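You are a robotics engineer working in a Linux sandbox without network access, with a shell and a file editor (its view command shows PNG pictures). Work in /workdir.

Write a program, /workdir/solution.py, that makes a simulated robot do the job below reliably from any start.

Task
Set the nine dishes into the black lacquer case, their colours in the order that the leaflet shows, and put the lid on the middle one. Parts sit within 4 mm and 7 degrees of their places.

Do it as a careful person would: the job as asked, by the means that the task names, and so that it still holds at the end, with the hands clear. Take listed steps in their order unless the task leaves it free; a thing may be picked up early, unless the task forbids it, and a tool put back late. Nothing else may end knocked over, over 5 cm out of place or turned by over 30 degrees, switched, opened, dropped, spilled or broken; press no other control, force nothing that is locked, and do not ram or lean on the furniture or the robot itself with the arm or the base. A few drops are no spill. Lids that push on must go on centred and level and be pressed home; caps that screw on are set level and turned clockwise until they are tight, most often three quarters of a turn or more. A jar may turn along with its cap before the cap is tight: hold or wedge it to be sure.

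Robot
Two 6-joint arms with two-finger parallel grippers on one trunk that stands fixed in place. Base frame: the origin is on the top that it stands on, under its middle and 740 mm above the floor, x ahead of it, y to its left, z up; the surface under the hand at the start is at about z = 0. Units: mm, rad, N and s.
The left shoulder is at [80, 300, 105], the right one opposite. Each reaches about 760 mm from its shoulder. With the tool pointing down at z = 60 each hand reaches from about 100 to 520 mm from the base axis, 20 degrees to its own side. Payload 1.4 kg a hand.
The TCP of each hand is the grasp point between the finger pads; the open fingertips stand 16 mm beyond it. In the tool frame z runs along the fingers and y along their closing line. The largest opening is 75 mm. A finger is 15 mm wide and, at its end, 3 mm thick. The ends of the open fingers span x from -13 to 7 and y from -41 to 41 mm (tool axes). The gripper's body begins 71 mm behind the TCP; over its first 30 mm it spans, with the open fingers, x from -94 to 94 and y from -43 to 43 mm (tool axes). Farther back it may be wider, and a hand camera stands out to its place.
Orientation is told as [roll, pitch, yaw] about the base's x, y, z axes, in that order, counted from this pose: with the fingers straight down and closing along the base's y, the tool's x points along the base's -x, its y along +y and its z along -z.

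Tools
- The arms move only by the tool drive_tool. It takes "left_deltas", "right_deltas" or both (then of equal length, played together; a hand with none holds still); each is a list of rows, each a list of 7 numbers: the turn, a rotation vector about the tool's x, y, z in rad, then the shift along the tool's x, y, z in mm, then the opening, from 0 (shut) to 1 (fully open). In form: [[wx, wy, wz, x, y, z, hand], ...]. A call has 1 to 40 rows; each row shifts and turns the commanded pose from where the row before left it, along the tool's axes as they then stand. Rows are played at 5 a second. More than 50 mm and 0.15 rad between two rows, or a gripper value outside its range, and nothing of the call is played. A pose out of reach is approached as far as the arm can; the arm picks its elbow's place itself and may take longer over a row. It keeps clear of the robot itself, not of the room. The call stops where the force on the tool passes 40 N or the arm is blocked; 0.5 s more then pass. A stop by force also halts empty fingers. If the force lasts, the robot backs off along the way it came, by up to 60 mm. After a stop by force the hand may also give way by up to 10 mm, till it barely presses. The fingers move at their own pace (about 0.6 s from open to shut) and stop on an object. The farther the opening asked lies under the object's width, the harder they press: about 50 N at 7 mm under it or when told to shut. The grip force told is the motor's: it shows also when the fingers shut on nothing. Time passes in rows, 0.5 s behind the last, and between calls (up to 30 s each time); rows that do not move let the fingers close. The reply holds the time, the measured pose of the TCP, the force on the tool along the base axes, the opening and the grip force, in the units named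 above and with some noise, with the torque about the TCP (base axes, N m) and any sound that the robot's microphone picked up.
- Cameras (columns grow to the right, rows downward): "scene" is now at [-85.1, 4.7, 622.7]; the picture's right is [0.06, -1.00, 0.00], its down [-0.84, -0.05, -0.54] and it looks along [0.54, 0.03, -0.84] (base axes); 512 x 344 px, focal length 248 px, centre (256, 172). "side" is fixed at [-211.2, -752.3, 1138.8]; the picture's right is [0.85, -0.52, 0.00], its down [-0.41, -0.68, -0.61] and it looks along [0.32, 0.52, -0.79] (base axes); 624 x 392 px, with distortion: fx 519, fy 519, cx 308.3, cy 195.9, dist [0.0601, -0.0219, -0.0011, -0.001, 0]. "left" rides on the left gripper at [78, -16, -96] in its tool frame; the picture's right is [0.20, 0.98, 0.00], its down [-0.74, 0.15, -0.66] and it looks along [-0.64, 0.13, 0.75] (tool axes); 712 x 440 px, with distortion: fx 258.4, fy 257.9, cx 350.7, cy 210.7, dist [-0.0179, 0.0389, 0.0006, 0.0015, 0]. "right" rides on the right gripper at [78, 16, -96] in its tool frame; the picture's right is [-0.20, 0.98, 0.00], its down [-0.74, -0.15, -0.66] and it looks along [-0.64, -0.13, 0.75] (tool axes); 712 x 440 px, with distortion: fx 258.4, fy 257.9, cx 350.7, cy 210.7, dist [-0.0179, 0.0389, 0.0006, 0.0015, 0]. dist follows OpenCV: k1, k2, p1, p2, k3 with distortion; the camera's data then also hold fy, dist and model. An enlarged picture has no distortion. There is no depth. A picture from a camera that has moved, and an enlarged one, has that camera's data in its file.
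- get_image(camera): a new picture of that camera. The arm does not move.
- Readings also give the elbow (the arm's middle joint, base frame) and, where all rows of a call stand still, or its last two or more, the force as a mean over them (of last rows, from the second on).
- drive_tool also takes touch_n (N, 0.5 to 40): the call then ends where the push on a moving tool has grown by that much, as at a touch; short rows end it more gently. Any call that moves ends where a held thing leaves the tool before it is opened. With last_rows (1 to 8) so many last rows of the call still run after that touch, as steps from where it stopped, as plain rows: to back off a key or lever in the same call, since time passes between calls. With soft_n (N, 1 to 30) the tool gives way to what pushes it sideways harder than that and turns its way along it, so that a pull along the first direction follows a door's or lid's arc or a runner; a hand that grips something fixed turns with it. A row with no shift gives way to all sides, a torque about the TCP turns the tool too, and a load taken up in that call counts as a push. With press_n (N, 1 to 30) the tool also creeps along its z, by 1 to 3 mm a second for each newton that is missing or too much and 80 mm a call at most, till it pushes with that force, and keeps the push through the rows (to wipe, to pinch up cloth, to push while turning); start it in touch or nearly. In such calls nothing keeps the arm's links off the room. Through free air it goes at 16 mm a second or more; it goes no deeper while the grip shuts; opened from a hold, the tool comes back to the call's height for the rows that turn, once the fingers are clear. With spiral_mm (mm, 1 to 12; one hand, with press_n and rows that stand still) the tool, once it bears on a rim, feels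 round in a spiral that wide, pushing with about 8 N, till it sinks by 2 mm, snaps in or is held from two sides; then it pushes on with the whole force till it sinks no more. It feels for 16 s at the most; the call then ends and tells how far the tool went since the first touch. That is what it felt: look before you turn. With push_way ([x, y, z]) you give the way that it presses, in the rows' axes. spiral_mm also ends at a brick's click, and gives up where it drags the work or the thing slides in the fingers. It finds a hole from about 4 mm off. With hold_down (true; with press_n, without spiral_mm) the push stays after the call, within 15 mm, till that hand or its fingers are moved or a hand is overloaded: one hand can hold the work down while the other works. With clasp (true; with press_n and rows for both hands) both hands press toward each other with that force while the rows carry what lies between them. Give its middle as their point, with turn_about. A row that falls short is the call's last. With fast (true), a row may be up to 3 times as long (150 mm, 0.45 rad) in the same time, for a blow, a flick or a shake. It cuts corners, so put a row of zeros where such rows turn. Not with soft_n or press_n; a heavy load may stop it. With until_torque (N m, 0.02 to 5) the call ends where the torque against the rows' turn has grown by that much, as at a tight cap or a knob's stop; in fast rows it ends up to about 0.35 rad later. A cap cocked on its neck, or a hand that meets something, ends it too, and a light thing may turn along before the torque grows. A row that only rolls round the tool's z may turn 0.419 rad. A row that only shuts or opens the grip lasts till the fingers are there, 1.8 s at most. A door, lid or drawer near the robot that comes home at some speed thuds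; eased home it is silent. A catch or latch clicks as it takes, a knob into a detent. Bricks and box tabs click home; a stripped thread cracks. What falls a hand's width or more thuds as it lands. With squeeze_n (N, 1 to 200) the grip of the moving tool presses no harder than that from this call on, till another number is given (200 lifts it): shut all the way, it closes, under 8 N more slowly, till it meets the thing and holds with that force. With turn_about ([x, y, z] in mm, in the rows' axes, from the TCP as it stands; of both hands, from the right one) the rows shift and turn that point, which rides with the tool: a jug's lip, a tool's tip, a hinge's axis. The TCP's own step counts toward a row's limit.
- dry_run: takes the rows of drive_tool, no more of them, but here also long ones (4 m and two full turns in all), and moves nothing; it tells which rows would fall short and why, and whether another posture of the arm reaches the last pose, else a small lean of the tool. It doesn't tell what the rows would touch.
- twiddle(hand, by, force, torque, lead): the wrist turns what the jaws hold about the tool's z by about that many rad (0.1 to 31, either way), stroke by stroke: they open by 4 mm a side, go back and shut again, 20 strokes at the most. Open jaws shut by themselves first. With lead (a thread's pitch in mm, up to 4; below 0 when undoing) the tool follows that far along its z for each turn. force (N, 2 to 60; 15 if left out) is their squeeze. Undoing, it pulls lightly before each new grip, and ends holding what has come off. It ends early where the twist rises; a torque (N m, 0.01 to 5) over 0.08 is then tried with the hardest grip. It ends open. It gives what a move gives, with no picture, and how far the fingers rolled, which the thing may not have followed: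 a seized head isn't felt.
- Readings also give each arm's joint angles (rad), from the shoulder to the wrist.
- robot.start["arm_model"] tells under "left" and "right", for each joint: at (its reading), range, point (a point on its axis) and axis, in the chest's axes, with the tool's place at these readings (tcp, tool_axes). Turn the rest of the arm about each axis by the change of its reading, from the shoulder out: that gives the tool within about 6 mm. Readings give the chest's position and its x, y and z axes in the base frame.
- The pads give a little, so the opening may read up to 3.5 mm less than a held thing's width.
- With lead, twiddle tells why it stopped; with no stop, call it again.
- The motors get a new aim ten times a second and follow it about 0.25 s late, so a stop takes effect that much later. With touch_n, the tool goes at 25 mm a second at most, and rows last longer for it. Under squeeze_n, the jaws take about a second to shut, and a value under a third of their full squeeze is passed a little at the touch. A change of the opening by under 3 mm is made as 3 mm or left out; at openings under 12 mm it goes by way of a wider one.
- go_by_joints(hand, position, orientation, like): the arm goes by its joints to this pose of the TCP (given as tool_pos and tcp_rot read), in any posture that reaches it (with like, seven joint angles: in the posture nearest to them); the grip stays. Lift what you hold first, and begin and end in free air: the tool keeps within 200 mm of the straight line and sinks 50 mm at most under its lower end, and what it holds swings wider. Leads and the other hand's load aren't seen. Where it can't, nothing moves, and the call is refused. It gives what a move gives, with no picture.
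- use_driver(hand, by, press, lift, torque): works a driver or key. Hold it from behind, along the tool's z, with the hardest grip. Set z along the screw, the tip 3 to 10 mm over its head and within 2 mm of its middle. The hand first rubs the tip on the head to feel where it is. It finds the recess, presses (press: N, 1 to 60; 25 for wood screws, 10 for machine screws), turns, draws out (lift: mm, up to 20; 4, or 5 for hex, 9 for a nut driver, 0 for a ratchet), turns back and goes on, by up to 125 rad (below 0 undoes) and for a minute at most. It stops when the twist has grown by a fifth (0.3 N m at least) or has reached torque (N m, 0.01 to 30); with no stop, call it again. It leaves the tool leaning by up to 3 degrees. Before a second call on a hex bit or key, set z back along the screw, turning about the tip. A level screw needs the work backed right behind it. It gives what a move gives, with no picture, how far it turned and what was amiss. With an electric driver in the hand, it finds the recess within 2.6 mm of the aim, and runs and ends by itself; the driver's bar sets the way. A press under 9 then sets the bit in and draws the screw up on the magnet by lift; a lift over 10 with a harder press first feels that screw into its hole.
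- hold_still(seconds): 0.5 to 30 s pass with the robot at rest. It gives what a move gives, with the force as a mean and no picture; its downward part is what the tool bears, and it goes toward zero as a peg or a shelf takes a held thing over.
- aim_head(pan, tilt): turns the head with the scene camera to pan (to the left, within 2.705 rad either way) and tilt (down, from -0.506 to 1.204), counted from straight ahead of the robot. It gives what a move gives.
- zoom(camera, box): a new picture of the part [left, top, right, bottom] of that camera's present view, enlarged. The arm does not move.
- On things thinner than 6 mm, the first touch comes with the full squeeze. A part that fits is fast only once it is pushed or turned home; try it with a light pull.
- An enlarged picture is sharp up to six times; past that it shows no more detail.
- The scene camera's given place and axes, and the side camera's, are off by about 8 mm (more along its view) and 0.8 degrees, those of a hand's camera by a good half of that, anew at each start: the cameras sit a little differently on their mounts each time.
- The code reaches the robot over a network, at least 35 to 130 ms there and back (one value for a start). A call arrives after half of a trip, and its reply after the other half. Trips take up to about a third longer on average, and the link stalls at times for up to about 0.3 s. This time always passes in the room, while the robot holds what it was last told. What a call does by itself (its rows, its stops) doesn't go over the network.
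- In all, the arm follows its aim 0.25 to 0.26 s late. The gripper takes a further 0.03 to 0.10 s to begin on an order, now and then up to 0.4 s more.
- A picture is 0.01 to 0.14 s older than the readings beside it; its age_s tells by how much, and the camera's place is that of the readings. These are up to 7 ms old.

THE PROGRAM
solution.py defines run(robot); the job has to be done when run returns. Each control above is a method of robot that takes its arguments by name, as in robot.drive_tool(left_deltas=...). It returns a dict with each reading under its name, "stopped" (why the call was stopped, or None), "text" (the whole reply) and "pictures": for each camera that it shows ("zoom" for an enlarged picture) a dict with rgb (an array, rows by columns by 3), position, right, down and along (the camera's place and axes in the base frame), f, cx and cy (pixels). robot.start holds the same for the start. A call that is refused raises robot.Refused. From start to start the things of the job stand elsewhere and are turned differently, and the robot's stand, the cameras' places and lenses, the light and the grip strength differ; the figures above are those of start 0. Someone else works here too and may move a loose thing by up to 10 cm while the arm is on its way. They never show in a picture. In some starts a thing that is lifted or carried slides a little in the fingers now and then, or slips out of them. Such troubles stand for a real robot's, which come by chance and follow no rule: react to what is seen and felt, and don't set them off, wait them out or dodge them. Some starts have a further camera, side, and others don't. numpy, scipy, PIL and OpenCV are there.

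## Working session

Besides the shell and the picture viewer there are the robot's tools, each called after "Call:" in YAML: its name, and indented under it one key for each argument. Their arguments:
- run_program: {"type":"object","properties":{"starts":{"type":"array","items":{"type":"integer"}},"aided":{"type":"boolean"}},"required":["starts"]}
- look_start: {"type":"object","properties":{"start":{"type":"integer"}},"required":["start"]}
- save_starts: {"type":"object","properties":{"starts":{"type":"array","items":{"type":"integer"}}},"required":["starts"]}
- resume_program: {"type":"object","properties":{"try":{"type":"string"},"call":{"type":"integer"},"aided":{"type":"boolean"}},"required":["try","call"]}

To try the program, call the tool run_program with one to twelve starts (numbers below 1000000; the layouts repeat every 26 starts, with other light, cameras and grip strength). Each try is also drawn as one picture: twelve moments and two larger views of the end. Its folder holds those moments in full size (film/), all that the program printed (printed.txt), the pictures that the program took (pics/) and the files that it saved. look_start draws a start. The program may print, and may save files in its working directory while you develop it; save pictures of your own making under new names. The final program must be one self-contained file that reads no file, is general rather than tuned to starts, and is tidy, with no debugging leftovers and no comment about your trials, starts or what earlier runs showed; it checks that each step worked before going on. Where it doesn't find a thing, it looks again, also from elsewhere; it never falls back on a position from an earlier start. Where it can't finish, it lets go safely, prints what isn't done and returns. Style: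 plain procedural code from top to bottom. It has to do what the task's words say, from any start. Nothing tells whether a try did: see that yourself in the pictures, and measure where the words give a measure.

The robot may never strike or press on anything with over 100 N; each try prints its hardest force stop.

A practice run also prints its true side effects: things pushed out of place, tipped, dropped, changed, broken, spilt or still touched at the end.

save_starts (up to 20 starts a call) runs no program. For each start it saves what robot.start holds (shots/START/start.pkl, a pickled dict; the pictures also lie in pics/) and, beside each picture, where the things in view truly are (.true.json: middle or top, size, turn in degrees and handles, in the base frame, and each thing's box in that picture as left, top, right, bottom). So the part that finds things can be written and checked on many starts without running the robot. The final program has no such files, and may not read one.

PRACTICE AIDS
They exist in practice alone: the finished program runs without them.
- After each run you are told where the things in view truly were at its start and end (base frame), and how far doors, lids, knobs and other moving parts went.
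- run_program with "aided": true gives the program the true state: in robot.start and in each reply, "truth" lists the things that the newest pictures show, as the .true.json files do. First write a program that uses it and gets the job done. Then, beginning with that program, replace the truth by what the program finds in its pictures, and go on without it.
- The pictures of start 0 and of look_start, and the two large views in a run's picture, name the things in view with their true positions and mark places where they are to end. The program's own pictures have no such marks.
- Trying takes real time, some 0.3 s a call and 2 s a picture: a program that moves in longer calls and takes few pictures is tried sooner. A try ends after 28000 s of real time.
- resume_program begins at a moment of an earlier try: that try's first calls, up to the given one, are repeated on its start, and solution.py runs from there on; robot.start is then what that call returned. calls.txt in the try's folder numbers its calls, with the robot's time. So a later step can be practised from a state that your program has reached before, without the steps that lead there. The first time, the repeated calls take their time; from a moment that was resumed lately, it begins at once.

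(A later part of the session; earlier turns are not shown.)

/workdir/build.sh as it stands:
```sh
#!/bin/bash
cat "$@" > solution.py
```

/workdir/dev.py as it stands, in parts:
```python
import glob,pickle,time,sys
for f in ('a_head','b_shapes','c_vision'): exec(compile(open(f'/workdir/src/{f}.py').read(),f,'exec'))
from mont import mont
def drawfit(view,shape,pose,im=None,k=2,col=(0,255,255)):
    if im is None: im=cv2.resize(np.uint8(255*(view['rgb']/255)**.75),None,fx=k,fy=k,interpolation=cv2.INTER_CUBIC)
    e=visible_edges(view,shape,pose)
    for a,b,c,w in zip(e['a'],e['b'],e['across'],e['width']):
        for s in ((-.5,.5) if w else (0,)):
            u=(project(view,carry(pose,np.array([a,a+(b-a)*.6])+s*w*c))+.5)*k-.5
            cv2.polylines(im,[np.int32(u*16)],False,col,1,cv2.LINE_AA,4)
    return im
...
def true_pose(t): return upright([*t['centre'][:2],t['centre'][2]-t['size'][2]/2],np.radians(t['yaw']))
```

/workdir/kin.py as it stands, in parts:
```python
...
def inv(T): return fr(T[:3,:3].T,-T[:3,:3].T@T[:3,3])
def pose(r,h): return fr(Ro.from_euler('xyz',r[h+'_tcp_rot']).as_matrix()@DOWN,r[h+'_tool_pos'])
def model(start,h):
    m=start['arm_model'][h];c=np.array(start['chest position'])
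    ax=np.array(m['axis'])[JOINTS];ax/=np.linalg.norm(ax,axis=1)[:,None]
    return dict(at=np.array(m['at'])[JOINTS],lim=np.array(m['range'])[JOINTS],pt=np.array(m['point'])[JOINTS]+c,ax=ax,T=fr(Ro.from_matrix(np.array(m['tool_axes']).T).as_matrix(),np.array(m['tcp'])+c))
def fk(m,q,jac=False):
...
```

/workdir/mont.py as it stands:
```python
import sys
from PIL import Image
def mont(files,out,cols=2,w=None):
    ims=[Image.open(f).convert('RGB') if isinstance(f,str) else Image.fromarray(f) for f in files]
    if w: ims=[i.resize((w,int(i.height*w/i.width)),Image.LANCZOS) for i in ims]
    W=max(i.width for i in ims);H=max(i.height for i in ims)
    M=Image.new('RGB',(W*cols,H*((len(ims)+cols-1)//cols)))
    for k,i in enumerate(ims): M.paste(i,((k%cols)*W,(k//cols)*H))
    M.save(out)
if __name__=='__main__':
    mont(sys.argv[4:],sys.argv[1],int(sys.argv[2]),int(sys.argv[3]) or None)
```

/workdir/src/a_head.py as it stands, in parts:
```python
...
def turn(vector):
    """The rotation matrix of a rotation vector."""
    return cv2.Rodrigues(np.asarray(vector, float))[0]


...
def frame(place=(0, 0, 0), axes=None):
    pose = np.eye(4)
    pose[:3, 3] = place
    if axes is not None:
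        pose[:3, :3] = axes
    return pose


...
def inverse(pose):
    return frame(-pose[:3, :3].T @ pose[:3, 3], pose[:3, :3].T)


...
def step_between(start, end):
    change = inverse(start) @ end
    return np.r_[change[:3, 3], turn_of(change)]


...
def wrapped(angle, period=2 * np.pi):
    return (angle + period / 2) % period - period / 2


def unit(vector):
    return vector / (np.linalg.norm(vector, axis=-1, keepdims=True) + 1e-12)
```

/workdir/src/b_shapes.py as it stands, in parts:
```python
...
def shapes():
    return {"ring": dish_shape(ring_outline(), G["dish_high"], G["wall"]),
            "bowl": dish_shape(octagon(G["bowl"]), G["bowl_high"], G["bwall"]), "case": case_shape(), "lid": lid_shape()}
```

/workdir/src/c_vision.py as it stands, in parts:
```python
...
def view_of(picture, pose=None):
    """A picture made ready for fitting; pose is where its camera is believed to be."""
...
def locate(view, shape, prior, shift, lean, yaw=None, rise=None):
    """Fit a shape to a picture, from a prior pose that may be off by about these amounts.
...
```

View /workdir/m3.png

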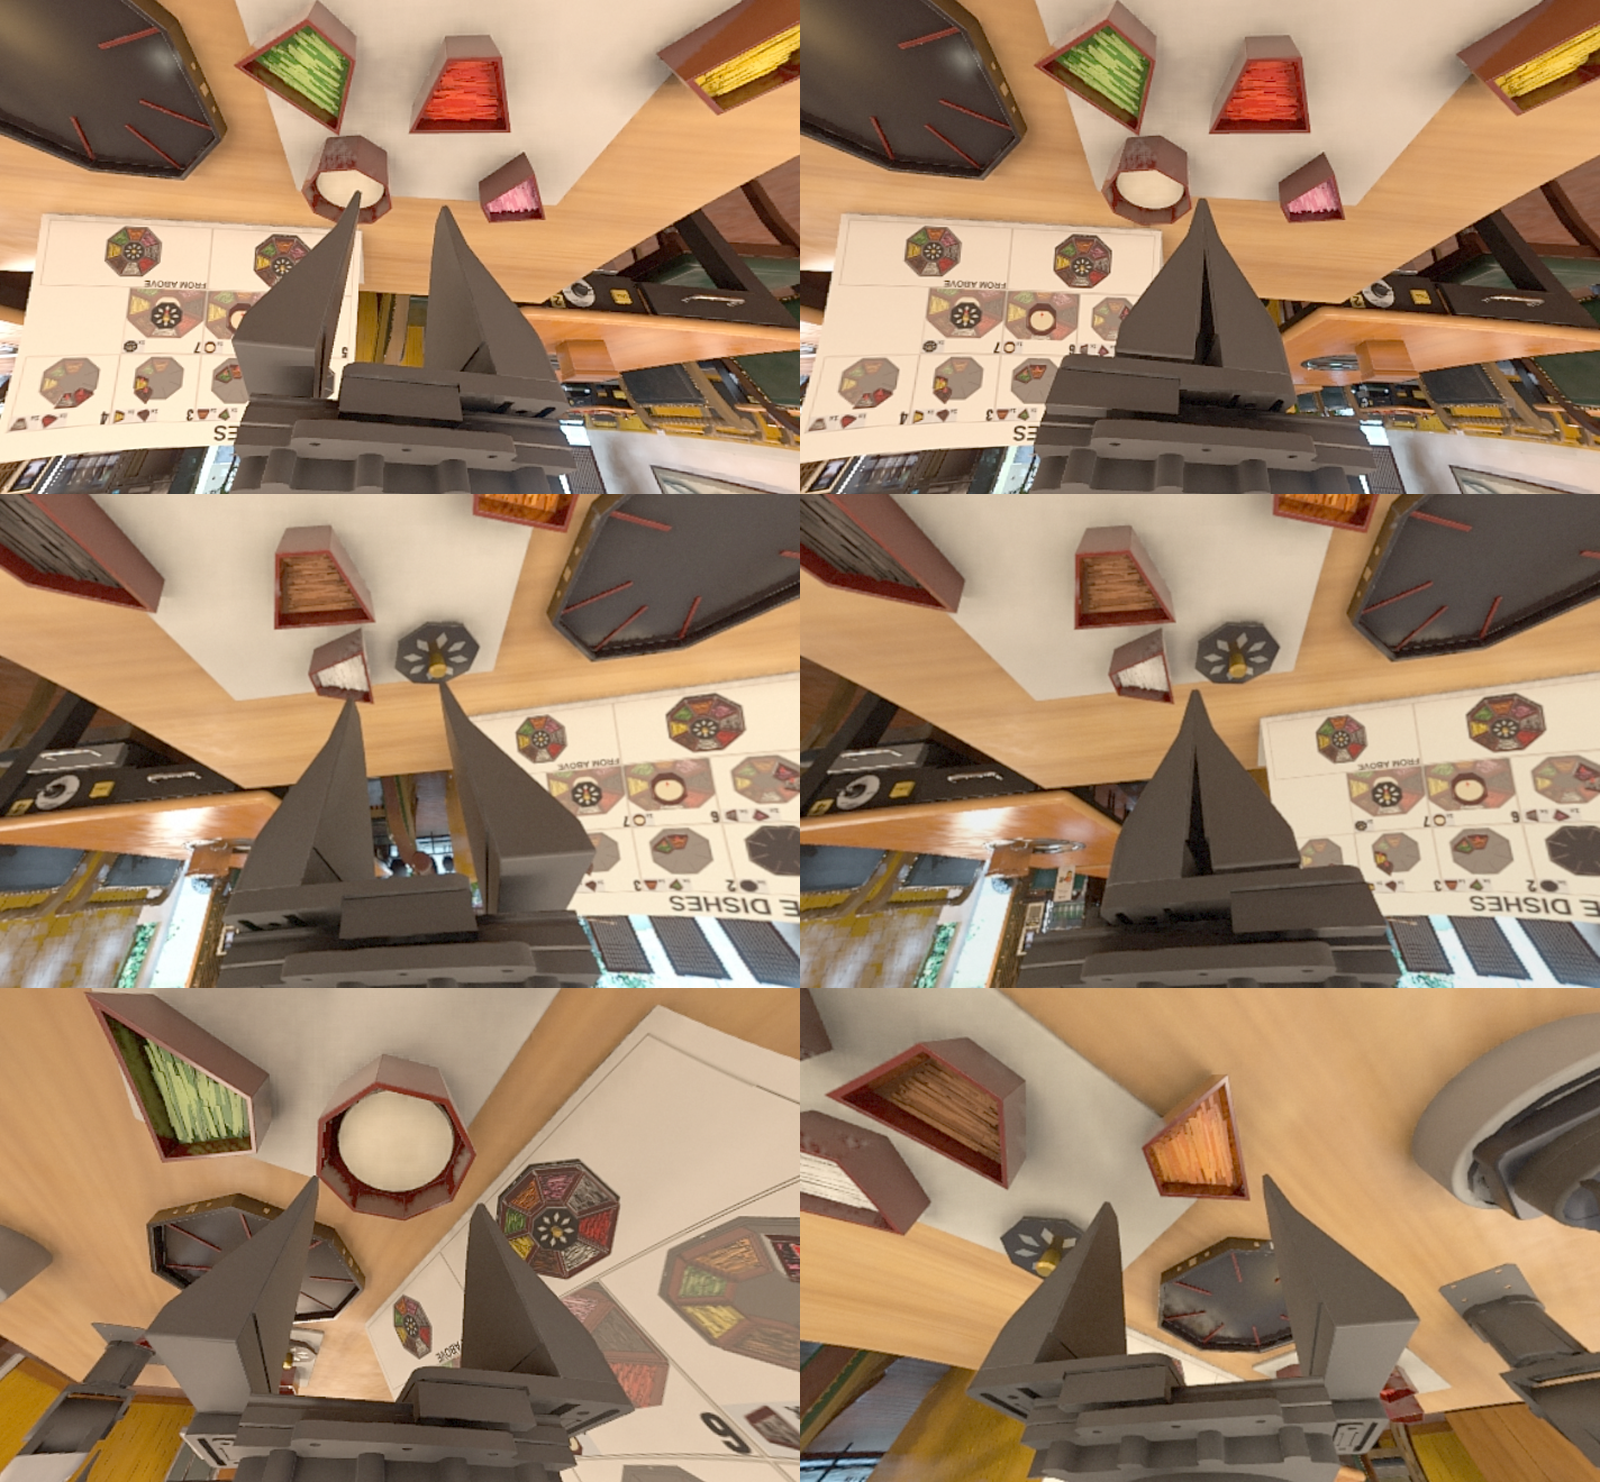

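```bash
cd /workdir && cat > src/d_kin.py <<'E'
# ---------------------------------------------------------------- the arms' geometry

JOINTS = [0, 1, 3, 4, 5, 6]
DOWN = np.diag([-1.0, 1.0, -1.0])


def chain_of(start, side):
    """An arm's joints as lines of the base frame, and its tool's pose, at one set of readings."""
    model = start["arm_model"][side]
    chest = np.array(start["chest position"], float)
    axes = unit(np.array(model["axis"], float)[JOINTS])
    points = np.array(model["point"], float)[JOINTS] + chest
    twists = np.zeros((6, 4, 4))
    twists[:, :3, :3] = np.cross(np.eye(3), axes[:, None])
    twists[:, :3, 3] = np.cross(points, axes)
    tool_axes = Rotation.from_matrix(np.array(model["tool_axes"]).T).as_matrix()
    return {"at": np.array(model["at"])[JOINTS], "range": np.array(model["range"])[JOINTS], "axes": axes,
            "points": points, "twists": twists, "tool": frame(np.array(model["tcp"]) + chest, tool_axes)}


def links_at(chain, joints):
    """How far each link has moved at these joint angles, which may come as a stack."""
    moved, links = np.eye(4), []
    for twist, angle in zip(chain["twists"], np.moveaxis(joints - chain["at"], -1, 0)[..., None, None]):
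        moved = moved @ (np.eye(4) + np.sin(angle) * twist + (1 - np.cos(angle)) * (twist @ twist))
        links.append(moved)
    return np.stack(links, -3)


def tool_at(chain, joints):
    return links_at(chain, joints)[..., -1, :, :] @ chain["tool"]


def jacobian_at(chain, joints):
    """The tool's pose, and its shift and turn in the base frame for a turn of each joint."""
    links = links_at(chain, joints)
    tool = links[..., -1, :, :] @ chain["tool"]
    axes = (links[..., :3, :3] @ chain["axes"][..., None])[..., 0]
    points = (links[..., :3, :3] @ chain["points"][..., None])[..., 0] + links[..., :3, 3]
    columns = np.concatenate([np.cross(axes, tool[..., None, :3, 3] - points), axes], -1)
    return tool, np.swapaxes(columns, -1, -2)


def joints_for(chain, poses):
    """The joint angles that put the tool at each pose; not numbers where it is out of reach."""
    wrist = poses[..., :3, 3] - 44 * poses[..., :3, 0] - 166 * poses[..., :3, 2] - chain["points"][0]
    bearing = np.arctan2(wrist[..., 1], wrist[..., 0])
    yaw = np.arctan2(-poses[..., 0, 1], poses[..., 1, 1])
    joints = np.zeros(bearing.shape + (6,)) + [0, 0.7, 1.4, 1.0, np.pi / 2, 0]
    joints[..., 0] = bearing * np.sign(chain["axes"][0, 2])
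    joints[..., 5] = wrapped(yaw - bearing) * np.sign(chain["axes"][5, 2])
    lever = np.array([1, 1, 1, 200, 200, 200])
    for _ in range(16):
        tool, jacobian = jacobian_at(chain, joints)
        twist = np.cross(tool[..., :3, :3], poses[..., :3, :3], axis=-2).sum(-1) / 2
        miss = np.concatenate([poses[..., :3, 3] - tool[..., :3, 3], twist], -1) * lever
        if np.abs(miss).max() < 0.01:
            break
        rows = np.swapaxes(jacobian, -1, -2) * lever
        step = np.linalg.solve(rows @ np.swapaxes(rows, -1, -2) + 20 * np.eye(6), rows @ miss[..., None])[..., 0]
        joints += step / np.maximum(1, np.abs(step).max(-1, keepdims=True) / 0.4)
    return np.where(np.abs(miss).max(-1, keepdims=True) < 0.1, joints, np.nan)


def leeway(chain, joints):
    """How far the joints stay from the ends of their ranges."""
    room = np.minimum(joints - chain["range"][:, 0], chain["range"][:, 1] - joints).min(-1)
    return np.nan_to_num(room, nan=-1.0)


def pointing_down(place, yaw, tilt=0.0):
    """A tool pose with the fingers down; a tilt leans the hand towards its camera."""
    return frame(place, turn([0, 0, yaw]) @ DOWN @ turn([0, -tilt, 0]))


def read_pose(reply, side):
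    return frame(reply[side + "_tool_pos"], Rotation.from_euler("xyz", reply[side + "_tcp_rot"]).as_matrix() @ DOWN)


E
cat > exp4.py <<'E'
import pickle
LOG=[]
def play(A,qs,g=1.,**kw):
    rows=[]
    for T in tool_at(A['chain'],np.array(qs)):
        s=step_between(A['T'],T);rows.append([*map(float,s[3:]),*map(float,s[:3]),g]);A['T']=T
    for i in range(0,len(rows),40): r=A['robot'].drive_tool(**{A['side']+'_deltas':rows[i:i+40]},**kw)
    A['c']=np.array(qs[-1]);A['r']=r;A['q']=joints_for(A['chain'],read_pose(r,A['side']))
    if r['stopped']: print(r['stopped'])
    return r
def go(A,T,g=1.):
    q1=joints_for(A['chain'],T);q0=A['c'];n=int(np.abs(q1-q0).max()/.05)+3;t=np.linspace(0,1,n+1)[1:,None];t=t*t*(3-2*t)
    return play(A,q0+(q1-q0)*t,g)
def log(A,tag,pic=False,box=None):
    p=None
    if pic: p=list((A['robot'].zoom(camera=A['side'],box=box) if box else A['robot'].get_image(camera=A['side']))['pictures'].values())[0]
    LOG.append(dict(tag=tag,side=A['side'],c=A['c'].copy(),q=A['q'].copy(),pic=p,r={k:v for k,v in A['r'].items() if k not in('pictures','truth','text')}))
def run(robot):
    t={x['name']:x for x in robot.start['truth']};c=np.array(t['lacquer case']['centre'],float)
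    for side,sg in(('left',1),('right',-1)):
        A=dict(robot=robot,side=side,chain=chain_of(robot.start,side),T=read_pose(robot.start,side));A['c']=joints_for(A['chain'],A['T']);home=A['T']
        for g in (1.,.6,.2):
            play(A,[A['c']]*4,g);log(A,'fing',True);log(A,'fingz',True,[220,130,520,310])
        az=np.arctan2(c[1]-sg*300,c[0]-60)
        go(A,pointing_down([c[0]+20,c[1]+sg*10,110],az,.3));T=pointing_down([c[0]+20,c[1]+sg*10,80],az,.2);go(A,T)
        r=robot.go_by_joints(hand=side,position=list(T[:3,3]),orientation=list(Rotation.from_matrix(T[:3,:3]@DOWN).as_euler('xyz')))
        q0=A['c'].copy();one=np.array([1,1,-1,1,1,1.])
        play(A,[q0-.04*one,q0-.04*one,q0-.02*one,q0]);log(A,'ramp',True)
        for k in range(10): play(A,[A['c']+.0015*one]);log(A,'ramp',k%5==4)
        for k in range(22): play(A,[A['c']-.002*one]);log(A,'ramp',k%3==0)
        for k in range(3): play(A,[A['c']]*5);log(A,'ramp')
        for amp,n in ((.03,8),(.025,16)):
            for d in (0,.002,.004,.002,0,-.003):
                play(A,[q0+d*one+amp*(1-k/n)*(-1)**k*one for k in range(n+1)]);log(A,f'dither{n}',d==0)
        for d in (0,.001,.002,.003,.002,0,-.003):
            play(A,[q0+(d+x)*one for x in(-.035,-.035,-.02,-.008,0)]);log(A,'reapp',d==0)
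        go(A,home)
    pickle.dump(dict(log=LOG,truth=list(t.values()),start={k:v for k,v in robot.start.items() if k!='pictures'}),open('log.pkl','wb'))
E
./build.sh src/a_head.py src/d_kin.py exp4.py; sed -i "s/('a_head','b_shapes','c_vision')/('a_head','b_shapes','c_vision','d_kin')/" dev.py; python3 - <<'E'
from dev import *
S=pickle.load(open('shots/16/start.pkl','rb'))
for h in ('left','right'):
    ch=chain_of(S,h);t=time.time();q=joints_for(ch,read_pose(S,h));print(q.round(3),S[h+'_joint angles'],time.time()-t)
    P=np.array([pointing_down([np.random.uniform(150,450),np.random.uniform(-500,500),60],np.random.uniform(-3,3),np.random.uniform(0,.4)) for _ in range(1000)])
    t=time.time();q=joints_for(ch,P);print(time.time()-t,(leeway(ch,q)>0).mean(),np.nanmax(np.abs(tool_at(ch,q)-P)[leeway(ch,q)>0]))
E
```

```text
[-1.047  0.391  1.401  1.337  1.568 -1.042] [-1.047, 0.389, 0.0, 1.405, 1.333, 1.569, -1.04] 0.0016674995422363281
0.04521894454956055 0.397 6.249778472522394e-12
[0.01  0.454 1.284 1.429 1.558 0.012] [0.01, 0.454, 0.0, 1.286, 1.428, 1.557, 0.01] 0.0007812976837158203
0.048149824142456055 0.401 2.7899904608830184e-12
```

Call:
run_program:
  starts: [0,6,9]
  aided: true

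```text
start 0: the program ran to its end; ended at 198 s after 170 calls; force stops 0; side effects: none; picture: runs/008_start0/film.png
truly, at the start (base frame, mm): lacquer case middle [315.0, -4.0, 9.0], turned -89.0 degrees; carrot dish middle [227.0, -177.0, 26.0], turned -175.0 degrees; cucumber dish middle [269.0, 200.0, 26.0], turned 56.0 degrees; egg yolk dish middle [232.0, 486.0, 23.0], turned -45.0 degrees; beef dish middle [281.0, -310.0, 26.0], turned 86.0 degrees; egg white dish middle [380.0, -317.0, 26.0], turned 177.0 degrees; pepper dish middle [271.0, 310.0, 26.0], turned 99.0 degrees; mushroom dish middle [240.0, -456.0, 26.0], turned 180.0 degrees; radish dish middle [381.0, 398.0, 26.0], turned -142.0 degrees; wheat wrap dish middle [381.0, 227.0, 32.0], turned -76.0 degrees; inlaid lid middle [386.0, -219.0, 24.0], turned -102.0 degrees; dish board middle [328.0, -310.0, 4.0], turned -90.0 degrees; dish board middle [318.0, 313.0, 4.0], turned -86.0 degrees; nine dishes leaflet middle [619.0, 37.0, 133.0], turned -86.0 degrees
truly, at the end (base frame, mm): lacquer case middle [315.0, -4.0, 9.0], turned -89.0 degrees; carrot dish middle [227.0, -177.0, 26.0], turned -175.0 degrees; cucumber dish middle [269.0, 200.0, 26.0], turned 56.0 degrees; egg yolk dish middle [232.0, 486.0, 23.0], turned -45.0 degrees; beef dish middle [281.0, -310.0, 26.0], turned 86.0 degrees; egg white dish middle [380.0, -317.0, 26.0], turned 177.0 degrees; pepper dish middle [271.0, 310.0, 26.0], turned 99.0 degrees; mushroom dish middle [240.0, -456.0, 26.0], turned 180.0 degrees; radish dish middle [381.0, 398.0, 26.0], turned -142.0 degrees; wheat wrap dish middle [381.0, 227.0, 32.0], turned -76.0 degrees; inlaid lid middle [386.0, -219.0, 24.0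], turned -102.0 degrees; dish board middle [328.0, -310.0, 4.0], turned -90.0 degrees; dish board middle [318.0, 313.0, 4.0], turned -86.0 degrees; nine dishes leaflet middle [619.0, 37.0, 133.0], turned -86.0 degrees

start 6: the program ran to its end; ended at 206 s after 170 calls; force stops 0; side effects: none; picture: runs/008_start6/film.png
truly, at the start (base frame, mm): lacquer case middle [264.0, 57.0, 9.0], turned -98.0 degrees; carrot dish middle [154.0, -144.0, 26.0], turned -121.0 degrees; cucumber dish middle [231.0, 267.0, 26.0], turned -83.0 degrees; egg yolk dish middle [270.0, 525.0, 26.0], turned 4.0 degrees; beef dish middle [224.0, -259.0, 26.0], turned 90.0 degrees; egg white dish middle [326.0, -301.0, 26.0], turned 104.0 degrees; pepper dish middle [234.0, 377.0, 26.0], turned 94.0 degrees; mushroom dish middle [227.0, -354.0, 26.0], turned -163.0 degrees; radish dish middle [334.0, 425.0, 26.0], turned 84.0 degrees; wheat wrap dish middle [336.0, 284.0, 32.0], turned -81.0 degrees; inlaid lid middle [322.0, -161.0, 24.0], turned -98.0 degrees; nine dishes leaflet middle [518.0, 172.0, 133.0], turned -93.0 degrees; dish board middle [271.0, -255.0, 4.0], turned -86.0 degrees; dish board middle [281.0, 376.0, 4.0], turned -91.0 degrees
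truly, at the end (base frame, mm): lacquer case middle [264.0, 57.0, 9.0], turned -98.0 degrees; carrot dish middle [154.0, -144.0, 26.0], turned -121.0 degrees; cucumber dish middle [231.0, 267.0, 26.0], turned -83.0 degrees; egg yolk dish middle [270.0, 525.0, 26.0], turned 4.0 degrees; beef dish middle [224.0, -259.0, 26.0], turned 90.0 degrees; egg white dish middle [326.0, -301.0, 26.0], turned 104.0 degrees; pepper dish middle [234.0, 377.0, 26.0], turned 94.0 degrees; mushroom dish middle [227.0, -354.0, 26.0], turned -163.0 degrees; radish dish middle [334.0, 425.0, 26.0], turned 84.0 degrees; wheat wrap dish middle [336.0, 284.0, 32.0], turned -81.0 degrees; inlaid lid middle [322.0, -161.0, 24.0], turned -98.0 degrees; nine dishes leaflet middle [518.0, 172.0, 133.0], turned -93.0 degrees; dish board middle [271.0, -255.0, 4.0], turned -86.0 degrees; dish board middle [281.0, 376.0, 4.0], turned -91.0 degrees

start 9: the program ran to its end; ended at 203 s after 170 calls; force stops 0; side effects: none; picture: runs/008_start9/film.png
truly, at the start (base frame, mm): lacquer case middle [377.0, 21.0, 9.0], turned -89.0 degrees; carrot dish middle [229.0, -201.0, 26.0], turned 1.0 degrees; cucumber dish middle [291.0, 204.0, 26.0], turned -81.0 degrees; egg yolk dish middle [292.0, 476.0, 26.0], turned -14.0 degrees; beef dish middle [268.0, -295.0, 26.0], turned 86.0 degrees; egg white dish middle [375.0, -363.0, 26.0], turned -23.0 degrees; pepper dish middle [290.0, 314.0, 26.0], turned 96.0 degrees; mushroom dish middle [208.0, -405.0, 26.0], turned 96.0 degrees; radish dish middle [426.0, 458.0, 26.0], turned 81.0 degrees; wheat wrap dish middle [391.0, 199.0, 32.0], turned -170.0 degrees; inlaid lid middle [373.0, -205.0, 24.0], turned -102.0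 degrees; dish board middle [337.0, 315.0, 4.0], turned -89.0 degrees; dish board middle [315.0, -295.0, 4.0], turned -90.0 degrees; nine dishes leaflet middle [619.0, 58.0, 133.0], turned -90.0 degrees
truly, at the end (base frame, mm): lacquer case middle [377.0, 21.0, 9.0], turned -89.0 degrees; carrot dish middle [229.0, -201.0, 26.0], turned 1.0 degrees; cucumber dish middle [291.0, 204.0, 26.0], turned -81.0 degrees; egg yolk dish middle [292.0, 476.0, 26.0], turned -14.0 degrees; beef dish middle [268.0, -295.0, 26.0], turned 86.0 degrees; egg white dish middle [375.0, -363.0, 26.0], turned -23.0 degrees; pepper dish middle [290.0, 314.0, 26.0], turned 96.0 degrees; mushroom dish middle [208.0, -405.0, 26.0], turned 96.0 degrees; radish dish middle [426.0, 458.0, 26.0], turned 81.0 degrees; wheat wrap dish middle [391.0, 199.0, 32.0], turned -170.0 degrees; inlaid lid middle [373.0, -205.0, 24.0], turned -102.0 degrees; dish board middle [337.0, 315.0, 4.0], turned -89.0 degrees; dish board middle [315.0, -295.0, 4.0], turned -90.0 degrees; nine dishes leaflet middle [619.0, 58.0, 133.0], turned -90.0 degrees
```

```bash
cd /workdir && python3 -c "import matplotlib; print(matplotlib.__version__)"; cat > t3.py <<'E'
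from dev import *
np.set_printoptions(suppress=True,linewidth=200)
SH=shapes()
one=np.array([1,1,-1,1,1,1.])
for f in sorted(glob.glob('runs/008*/log.pkl'))[:int(sys.argv[1])]:
    L=pickle.load(open(f,'rb'));T={t['name']:t for t in L['truth']};P=true_pose(T['lacquer case'])
    for side in ('left','right')[:int(sys.argv[2])]:
        ch=chain_of(L['start'],side);ls=[l for l in L['log'] if l['side']==side and 'fing' not in l['tag']];q0=ls[0]['c'];print(f,side);d0=None
        for l in ls:
            ex=''
            if l['pic']:
                v=view_of(l['pic']);p,q,c=locate(v,SH['case'],P,12,.06);tool=P@inverse(p)@tool_at(ch,l['q']);d=joints_for(ch,tool)-l['q']
                if d0 is None:d0=d
                ex=str(((d-d0)*one*1000).round(1))+f' {q:.2f}'
            print(l['tag'],round((l['c']-q0)[0]*1000,1),((l['q']-q0)*one*1000).round(1),ex)
E
python3 t3.py 1 1
```

```text
runs/008_start0/log.pkl left
ramp 0.0 [ -5.8 -16.3  -6.6  -9.8  -9.5  -6.6] [ 0.  0. -0.  0.  0.  0.] 0.84
ramp 1.5 [ -4.3 -16.9  -7.2  -9.6 -11.2  -5.1] 
ramp 3.0 [ -4.3 -16.9  -7.2  -9.6 -11.2  -5.1] 
ramp 4.5 [ -2.4 -10.2  -6.8  -4.   -8.5  -5.4] 
ramp 6.0 [-0.6 -4.8 -2.5 -1.4 -6.4 -0.7] 
ramp 7.5 [-0.7 -6.8 -4.7 -3.6 -7.5 -0.8] [-0.5 10.2 14.5 10.1  2.4 11.2] 0.87
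ramp 9.0 [ 1.4 -3.5 -2.9 -2.1 -6.9  1.3] 
ramp 10.5 [ 1.9 -3.7 -4.  -3.  -6.8  1.8] 
ramp 12.0 [ 4.8 -1.8 -1.1  2.  -6.2  3.6] 
ramp 13.5 [ 4.6 -3.6 -3.4 -0.5 -6.4  3.4] 
ramp 15.0 [12.5  3.8  6.9  5.8  7.6 12.1] [ 0.9  8.4 11.4  7.9  4.6  9.2] 0.88
ramp 13.0 [10.7  6.  10.3  6.9  7.2 10.3] [ 2.1  7.9 11.   7.8  4.6  9. ] 0.89
ramp 11.0 [ 8.7  3.5  8.   5.2  7.5 12.3] 
ramp 9.0 [10.5  5.7 10.6  7.6  7.6 12.1] 
ramp 7.0 [ 9.3  5.9 10.9  7.7  7.3 10.9] [4.7 1.4 0.9 1.2 4.6 3.7] 0.86
ramp 5.0 [ 6.8  5.4 10.6  5.8  7.1 10.4] 
ramp 3.0 [ 6.8  5.5  9.8  5.   7.1 10.4] 
ramp 1.0 [5.8 5.4 9.7 5.  6.9 9.4] [26.1 36.6 77.5 78.5 40.  35.6] 0.89
ramp -1.0 [3.6 4.6 9.3 3.4 5.4 2.4] 
ramp -3.0 [1.8 5.2 7.4 3.  5.2 0.6] 
ramp -5.0 [-0.7  4.6  4.5  2.7  4.8 -1.8] [ 7.9 12.7 16.4 11.1  6.6 13.9] 0.87
ramp -7.0 [-3.6  3.3 -7.  -6.3  1.9 -1.8] 
ramp -9.0 [-5.9  4.7 -6.  -4.8  1.5 -4.1] 
ramp -11.0 [-6.1  4.3 -6.1 -4.5  1.5 -4.2] [ 6.5 12.6 15.9 10.7  6.4 13.8] 0.84
ramp -13.0 [-8.3  3.9 -6.4 -4.3  1.1 -6.4] 
ramp -15.0 [-12.1   3.8  -5.6  -4.   -7.5 -14. ] 
ramp -17.0 [-12.5   3.8  -5.3  -3.7  -7.2 -12.5] [ 6.  12.  14.8 10.1  5.  12.7] 0.83
ramp -19.0 [-15.4   2.9  -5.1  -6.4  -9.6 -13.3] 
ramp -21.0 [-15.6   1.1  -6.7  -8.2  -9.8 -13.5] 
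ramp -23.0 [-18.5   1.1  -5.8  -6.3  -9.9 -14.4] [ 6.3 12.2 14.7 10.   5.4 12.5] 0.85
ramp -25.0 [-19.   -3.9 -11.1 -10.4 -11.3 -19.7] 
ramp -27.0 [-22.8  -4.  -11.6 -10.8 -12.  -23.4] 
ramp -29.0 [-25.9  -6.8 -13.4 -11.7 -12.8 -26.5] [ 6.4 11.7 13.5  9.6  5.1 13.1] 0.85
ramp -29.0 [-25.9  -6.8 -13.4 -11.7 -12.8 -26.5] 
ramp -29.0 [-26.1  -7.1 -13.5 -11.5 -12.9 -26.7] 
ramp -29.0 [-26.3  -6.8 -13.1 -11.3 -12.9 -26.8] 
dither8 0.0 [-2.4  1.1 -1.8  5.1 -0.1 -2.6] [ 3.2 11.1 14.1  9.8  5.3 12. ] 0.86
dither8 2.0 [-2.4  7.7  4.9  5.1  1.9 -2.6] 
dither8 4.0 [1.1 8.6 8.3 9.6 2.7 0.8] 
dither8 2.0 [-0.9  9.2  2.1  5.  -2.1 -4.1] 
dither8 0.0 [-4.   6.   1.2  5.2 -0.3 -4.2] [4.7 7.7 9.1 5.9 3.6 9.2] 0.86
dither8 -3.0 [-7.1  3.1 -3.2 -3.1 -4.3 -7.2] 
dither16 0.0 [-3.2  2.7 -1.8  1.5 -0.5 -4.3] [ 4.6 12.8 16.8 10.7  4.7 12.1] 0.86
dither16 2.0 [-2.5  3.1 -1.3  1.7  0.6  1.3] 
dither16 4.0 [ 1.1  7.7  1.5  3.6  2.5 -0.2] 
dither16 2.0 [ 2.2  6.4  2.6  6.1  2.3 -1. ] 
dither16 0.0 [-2.4  6.5  3.5  4.9  1.7 -3.6] [ 4.1 13.1 16.8 10.7  4.9 12. ] 0.85
dither16 -3.0 [-2.1  1.2 -3.7 -1.6 -4.7 -4.2] 
reapp 0.0 [ -8.5  -5.5  -3.1  -2.9 -12.1 -13.3] [ 0.4 10.8 14.5  9.6  3.6 11.8] 0.85
reapp 1.0 [-7.3 -7.8 -6.7 -7.4 -9.2 -8.2] 
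reapp 2.0 [ -4.1  -6.4  -3.8  -0.6 -12.1  -9.1] 
reapp 3.0 [ -5.6  -8.2  -3.7  -0.9 -10.5  -5.6] 
reapp 2.0 [ -6.4 -10.7  -4.3  -2.   -9.4  -9.3] 
reapp 0.0 [-10.8 -12.8 -14.   -6.4 -14.1 -13.6] [-0.4 10.7 14.   9.7  1.7 11. ] 0.86
reapp -3.0 [ -8.9 -16.8 -15.1 -12.7 -10.8 -13.6] Traceback (most recent call last):
  File "<string>", line 1, in <module>
    import matplotlib; print(matplotlib.__version__)
    ^^^^^^^^^^^^^^^^^
ModuleNotFoundError: No module named 'matplotlib'
```

```bash
cd /workdir && cat > t4.py <<'E'
from dev import *
np.set_printoptions(suppress=True,linewidth=200)
SH=shapes();ims=[]
one=np.array([1,1,-1,1,1,1.])
f='runs/008_start0/log.pkl'
L=pickle.load(open(f,'rb'));T={t['name']:t for t in L['truth']};P=true_pose(T['lacquer case'])
side='left';ch=chain_of(L['start'],side);ls=[l for l in L['log'] if l['side']==side and 'fing' not in l['tag']];q0=ls[0]['c']
for i,l in enumerate(ls[:26]):
    print(round((l['c']-q0)[0]*1000,1),((np.array(l['r'][side+'_joint angles'])[JOINTS]-q0)*one*1000).round(0),l['r'][side+'_tool_pos'],l['r'][side+'_tcp_rot'],l['pic'] and np.round(l['pic']['position'],1))
    if l['pic'] and i in(0,5,14,17):
        v=view_of(l['pic']);p,q,c=locate(v,SH['case'],P,12,.06);ims.append(drawfit(v,SH['case'],p)[:560]);print(np.sqrt(np.diag(c)).round(3))
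mont(ims,'m1.png',2,950)
E
python3 t4.py
```

```text
0.0 [ -5. -15.  -5.  -8. -10.  -7.] [336.5, 5.9, 84.6] [-0.007, -0.22, -0.874] [262.4  70.8 161.6]
[0.164 0.182 0.241 0.003 0.003 0.002]
1.5 [ -5. -15.  -5.  -8. -10.  -6.] [335.7, 5.4, 84.7] [-0.009, -0.22, -0.874] None
3.0 [ -3. -15.  -5.  -8. -10.  -6.] [335.7, 5.4, 84.7] [-0.009, -0.22, -0.874] None
4.5 [-3. -8. -3. -1. -8. -6.] [334.5, 6.2, 82.2] [-0.007, -0.208, -0.876] None
6.0 [-0. -5. -3. -3. -5.  1.] [334.3, 5.6, 81.2] [-0.006, -0.204, -0.873] None
7.5 [-0. -7. -3. -3. -7.  1.] [334.2, 5.5, 81.4] [-0.007, -0.206, -0.873] [260.6  69.1 159.9]
[0.172 0.166 0.233 0.002 0.003 0.002]
9.0 [ 2. -3. -2. -1. -7.  3.] [333.6, 4.9, 80.6] [-0.007, -0.203, -0.873] None
10.5 [ 2. -3. -2. -1. -7.  3.] [333.4, 4.8, 80.4] [-0.007, -0.203, -0.873] None
12.0 [ 6. -1. -2.  2. -5.  3.] [332.2, 4.4, 80.4] [-0.007, -0.199, -0.874] None
13.5 [ 4. -1. -2.  0. -5.  3.] [332.3, 4.4, 80.5] [-0.007, -0.201, -0.874] None
15.0 [13.  4.  9.  6.  7. 12.] [332.0, 2.9, 80.3] [0.005, -0.197, -0.873] [258.4  65.5 159.6]
13.0 [11.  6. 11.  7.  9. 12.] [332.9, 3.0, 80.3] [0.005, -0.197, -0.873] [258.8  65.4 159.6]
11.0 [ 9.  6. 11.  7.  9. 12.] [333.4, 3.6, 80.7] [0.005, -0.199, -0.869] None
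9.0 [11.  6. 11.  7.  9. 12.] [332.9, 3.1, 80.5] [0.005, -0.197, -0.871] None
7.0 [ 9.  6. 11.  7.  9. 12.] [333.3, 3.4, 80.5] [0.005, -0.197, -0.871] [259.3  65.8 159.7]
[0.146 0.138 0.205 0.002 0.003 0.001]
5.0 [ 7.  6. 11.  6.  7. 12.] [334.3, 3.8, 80.6] [0.005, -0.199, -0.869] None
3.0 [ 7.  6. 11.  6.  7. 12.] [334.3, 3.8, 80.4] [0.005, -0.199, -0.869] None
1.0 [ 7.  6. 11.  6.  7. 10.] [334.6, 4.1, 80.4] [0.005, -0.199, -0.869] [260.2  66.5 159.3]
[0.172 0.158 0.232 0.004 0.004 0.002]
-1.0 [ 4.  6. 11.  4.  6.  1.] [335.5, 4.5, 80.6] [0.005, -0.201, -0.874] None
-3.0 [ 2.  6.  9.  4.  6. -0.] [335.8, 5.3, 79.9] [0.005, -0.199, -0.874] None
-5.0 [-1.  6.  7.  4.  6. -2.] [336.1, 6.5, 79.4] [0.005, -0.197, -0.874] [262.5  69.3 158.7]
-7.0 [-3.  4. -5. -5. -0. -2.] [336.1, 7.5, 77.0] [0.002, -0.196, -0.871] None
-9.0 [-5.  6. -5. -3.  2. -4.] [336.7, 8.3, 76.7] [0.002, -0.194, -0.871] None
-11.0 [-5.  6. -5. -3.  2. -4.] [336.7, 8.4, 76.8] [0.002, -0.194, -0.871] [263.1  70.9 156.3]
-13.0 [-8.  4. -5. -3.  2. -6.] [337.3, 9.1, 76.9] [0.002, -0.194, -0.871] None
-15.0 [-12.   4.  -5.  -5.  -7. -13.] [337.7, 9.3, 77.1] [-0.005, -0.195, -0.875] None
```

View /workdir/m1.png

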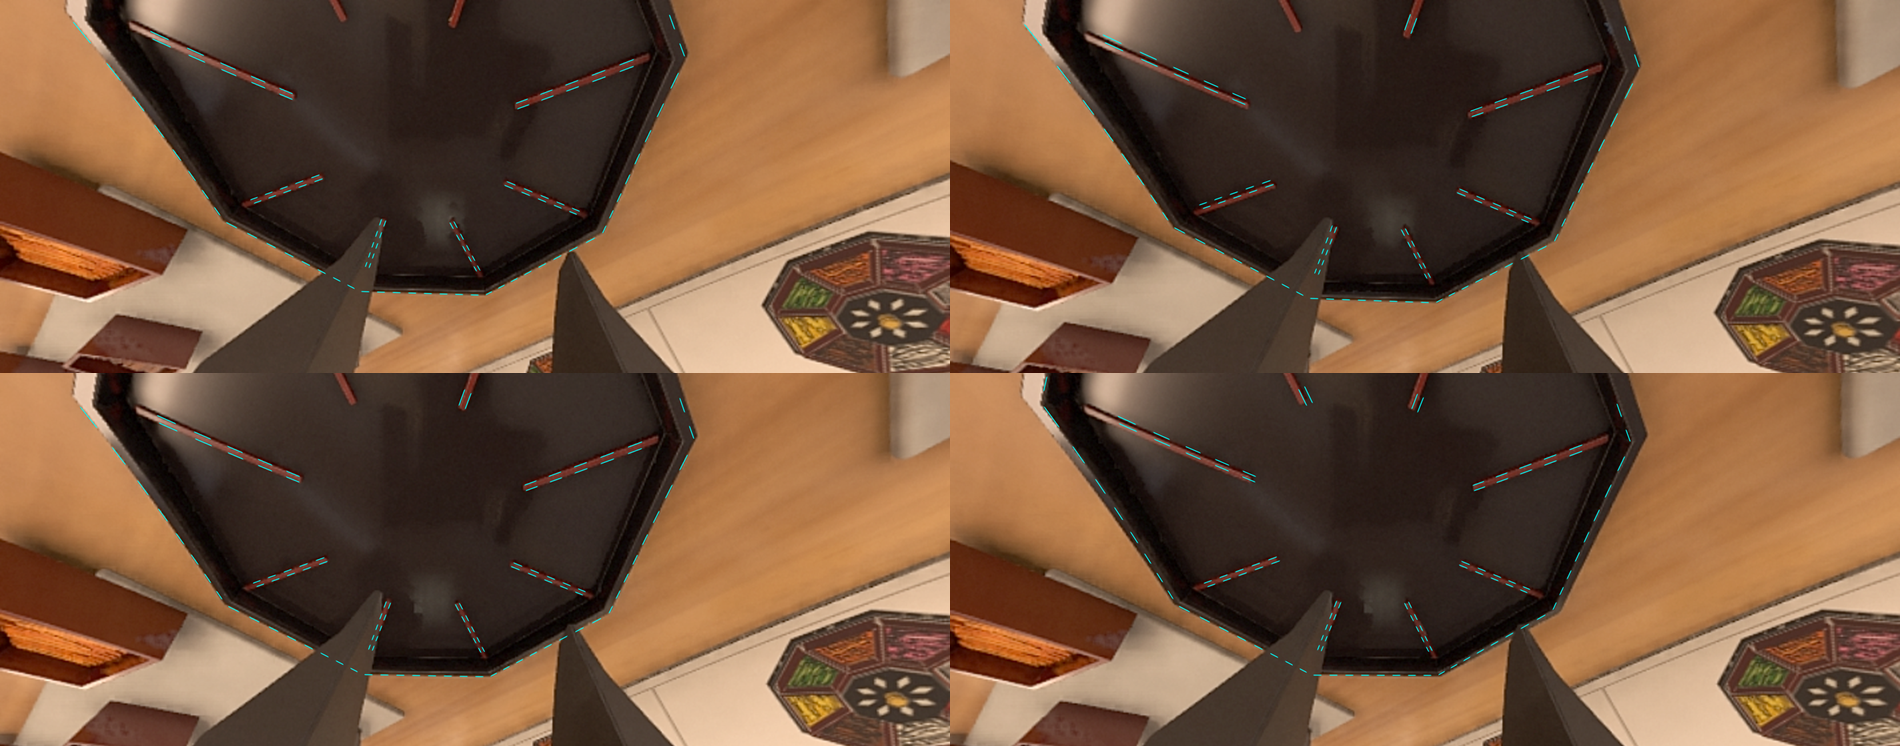

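```bash
cd /workdir && cat > t3.py <<'E'
from dev import *
np.set_printoptions(suppress=True,linewidth=200)
one=np.array([1,1,-1,1,1,1.]);ims=[]
for f in sorted(glob.glob('runs/008*/log.pkl')):
    L=pickle.load(open(f,'rb'))
    for side in ('left','right'):
        ch=chain_of(L['start'],side);ls=[l for l in L['log'] if l['side']==side and 'fing' not in l['tag']];q0=ls[0]['c'];print(f,side)
        _,J=jacobian_at(ch,q0)
        def st(tag,sl=slice(None)):
            e=np.array([(l['q']-l['c']) for l in ls if l['tag']==tag])[sl];x=e@J.T
            print('  ',tag.ljust(8),(e.mean(0)*one*1000).round(0),(e.std(0)*1000).round(1),'xyz',x[:,:3].mean(0).round(1),x[:,:3].std(0).round(1))
        st('ramp',slice(0,11));st('ramp',slice(28,36));st('dither8');st('dither16');st('reapp')
        if 'start6' in f: ims+=[np.uint8(255*(l['pic']['rgb']/255)**.55) for l in L['log'] if l['side']==side and l['tag']=='fingz']
mont(ims,'m1.png',3,660)
E
python3 t3.py
```

```text
runs/008_start0/log.pkl left
   ramp     [ -7. -15. -11. -11. -14.  -8.] [1.7 2.7 2.9 2.  3.5 1.9] xyz [0.7 0.4 2.9] [0.5 0.5 1.2]
   ramp     [ 4. 22. 15. 16. 15.  4.] [1.2 0.8 0.9 1.6 1.7 2.4] xyz [ 0.1  0.9 -4.7] [0.4 0.7 0.2]
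   dither8  [-3.  5.  1.  4. -1. -4.] [0.7 1.9 2.  2.  1.4 1.1] xyz [ 0.5  1.5 -1.7] [0.6 0.4 0.8]
   dither16 [-2.  4. -1.  2. -1. -3.] [1.9 1.6 2.2 2.  1.2 1.4] xyz [ 0.1  1.1 -1.6] [0.6 0.6 0.3]
   reapp    [ -8. -10.  -8.  -5. -12. -11.] [1.5 2.8 3.5 2.6 2.2 1.7] xyz [1.  1.5 2. ] [0.5 0.6 0.7]
runs/008_start0/log.pkl right
   ramp     [ -6. -13.  -8.  -9. -13.  -8.] [1.6 2.8 1.8 2.2 2.2 1.9] xyz [0.8 0.1 2.9] [0.3 0.3 0.7]
   ramp     [ 5. 19.  4.  7.  9.  9.] [0.8 1.4 1.8 1.7 1.8 1. ] xyz [-1.4 -0.2 -6.1] [0.2 0.3 0.1]
   dither8  [ 1.  0. -6. -2.  0.  0.] [1.8 2.8 3.6 3.4 1.9 1.6] xyz [-1.  -0.7 -1.7] [0.5 0.6 1.2]
   dither16 [  3.  -4. -10.  -3.   2.   2.] [1.6 3.1 2.3 1.8 1.2 0.9] xyz [-1.8 -0.6 -1. ] [0.6 0.5 0.9]
   reapp    [ -1. -19. -23. -15.  -7.  -4.] [1.  1.8 4.5 3.3 1.9 2. ] xyz [-1.8 -0.8  1.4] [0.4 0.4 0.7]
runs/008_start6/log.pkl left
   ramp     [ -6.  -9.  -9.  -9. -12.  -9.] [2.5 3.5 2.9 2.3 2.3 2. ] xyz [0.2 0.2 0.6] [0.3 0.9 0.4]
   ramp     [ 4. 16.  8.  6. 13.  8.] [0.8 3.  3.2 3.  2.2 1.1] xyz [ 0.5 -0.  -2.9] [0.2 0.2 0.2]
   dither8  [-2.  6.  1. -1.  0. -4.] [1.2 1.9 3.  2.3 2.7 2.5] xyz [ 0.9  0.3 -1.4] [0.5 0.6 0.6]
   dither16 [-3.  6.  1.  1. -0. -5.] [0.7 2.9 4.1 1.7 1.2 1. ] xyz [ 0.6  0.8 -1.5] [0.7 0.5 0.3]
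   reapp    [ -6. -12. -14.  -9. -12. -11.] [1.1 3.4 3.3 3.  2.9 1.9] xyz [-0.6  1.3  0.1] [0.3 0.7 0.5]
runs/008_start6/log.pkl right
   ramp     [ -4. -12.  -7.  -9. -10. -10.] [1.4 1.7 3.  2.6 2.9 2.4] xyz [0.9 0.3 3.2] [0.3 0.6 0.7]
   ramp     [ 3. 22. 16. 14.  8.  7.] [1.4 2.  2.2 2.  2.3 0.9] xyz [-0.2  0.1 -4.7] [0.3 0.2 0.3]
   dither8  [-2.  5.  5.  4. -0. -2.] [1.  2.2 5.9 3.9 1.6 2.5] xyz [ 0.6 -0.2 -0.6] [0.5 1.  1.6]
   dither16 [-1.  5.  7.  5. -0. -1.] [1.2 1.4 4.4 2.  1.8 1.3] xyz [ 0.5  0.2 -0.3] [0.6 0.6 0.7]
   reapp    [ -5. -11. -11.  -7.  -8. -12.] [1.4 3.1 6.5 4.4 3.6 2.9] xyz [ 0.6 -1.3  1.6] [0.4 0.6 0.7]
runs/008_start9/log.pkl left
   ramp     [ -4. -15.  -9.  -9.  -8.  -6.] [1.7 2.9 3.8 2.9 4.1 2.3] xyz [0.8 0.4 3.7] [0.3 0.3 0.4]
   ramp     [ 7. 18.  7. 12. 12.  9.] [1.2 1.4 1.8 2.1 1.6 1.8] xyz [-2.2 -0.3 -5.7] [0.1 0.3 0.4]
   dither8  [ 4.  1. -5. -1.  1.  3.] [1.8 2.6 3.7 2.4 1.1 1.2] xyz [-1.7 -0.6 -1.6] [0.7 0.6 0.9]
   dither16 [ 3. -1. -4.  0.  1.  2.] [0.8 1.2 2.3 2.3 1.8 1.9] xyz [-1.6 -0.2 -0.6] [0.3 0.6 0.9]
   reapp    [ -3. -16. -15.  -9.  -7.  -6.] [1.4 2.6 2.9 2.8 2.2 2.6] xyz [-0.6  0.8  3. ] [0.3 0.5 0.8]
runs/008_start9/log.pkl right
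   ramp     [ -5. -13.  -7.  -6.  -9.  -8.] [1.3 5.1 6.  4.3 1.9 2.2] xyz [ 1.  -0.7  4.2] [0.5 0.3 0.8]
   ramp     [ 4. 21.  9.  6. 11.  5.] [0.9 2.  3.2 3.  2.1 1.7] xyz [-0.3  0.1 -7. ] [0.2 0.2 0.4]
   dither8  [-2.  3.  2.  1.  1. -2.] [0.8 2.7 6.1 4.9 1.6 1.2] xyz [ 0.9 -0.9 -1. ] [0.3 0.4 2.3]
   dither16 [-4.  5.  3.  2.  0. -4.] [0.9 3.6 4.4 2.5 0.7 1.7] xyz [ 1.5 -1.6 -1.5] [0.6 0.3 1.2]
   reapp    [-10.  -7.  -2.  -5. -10. -15.] [1.6 4.2 6.1 4.  3.  2. ] xyz [ 3.4 -2.   2.7] [0.4 0.4 0.7]
```

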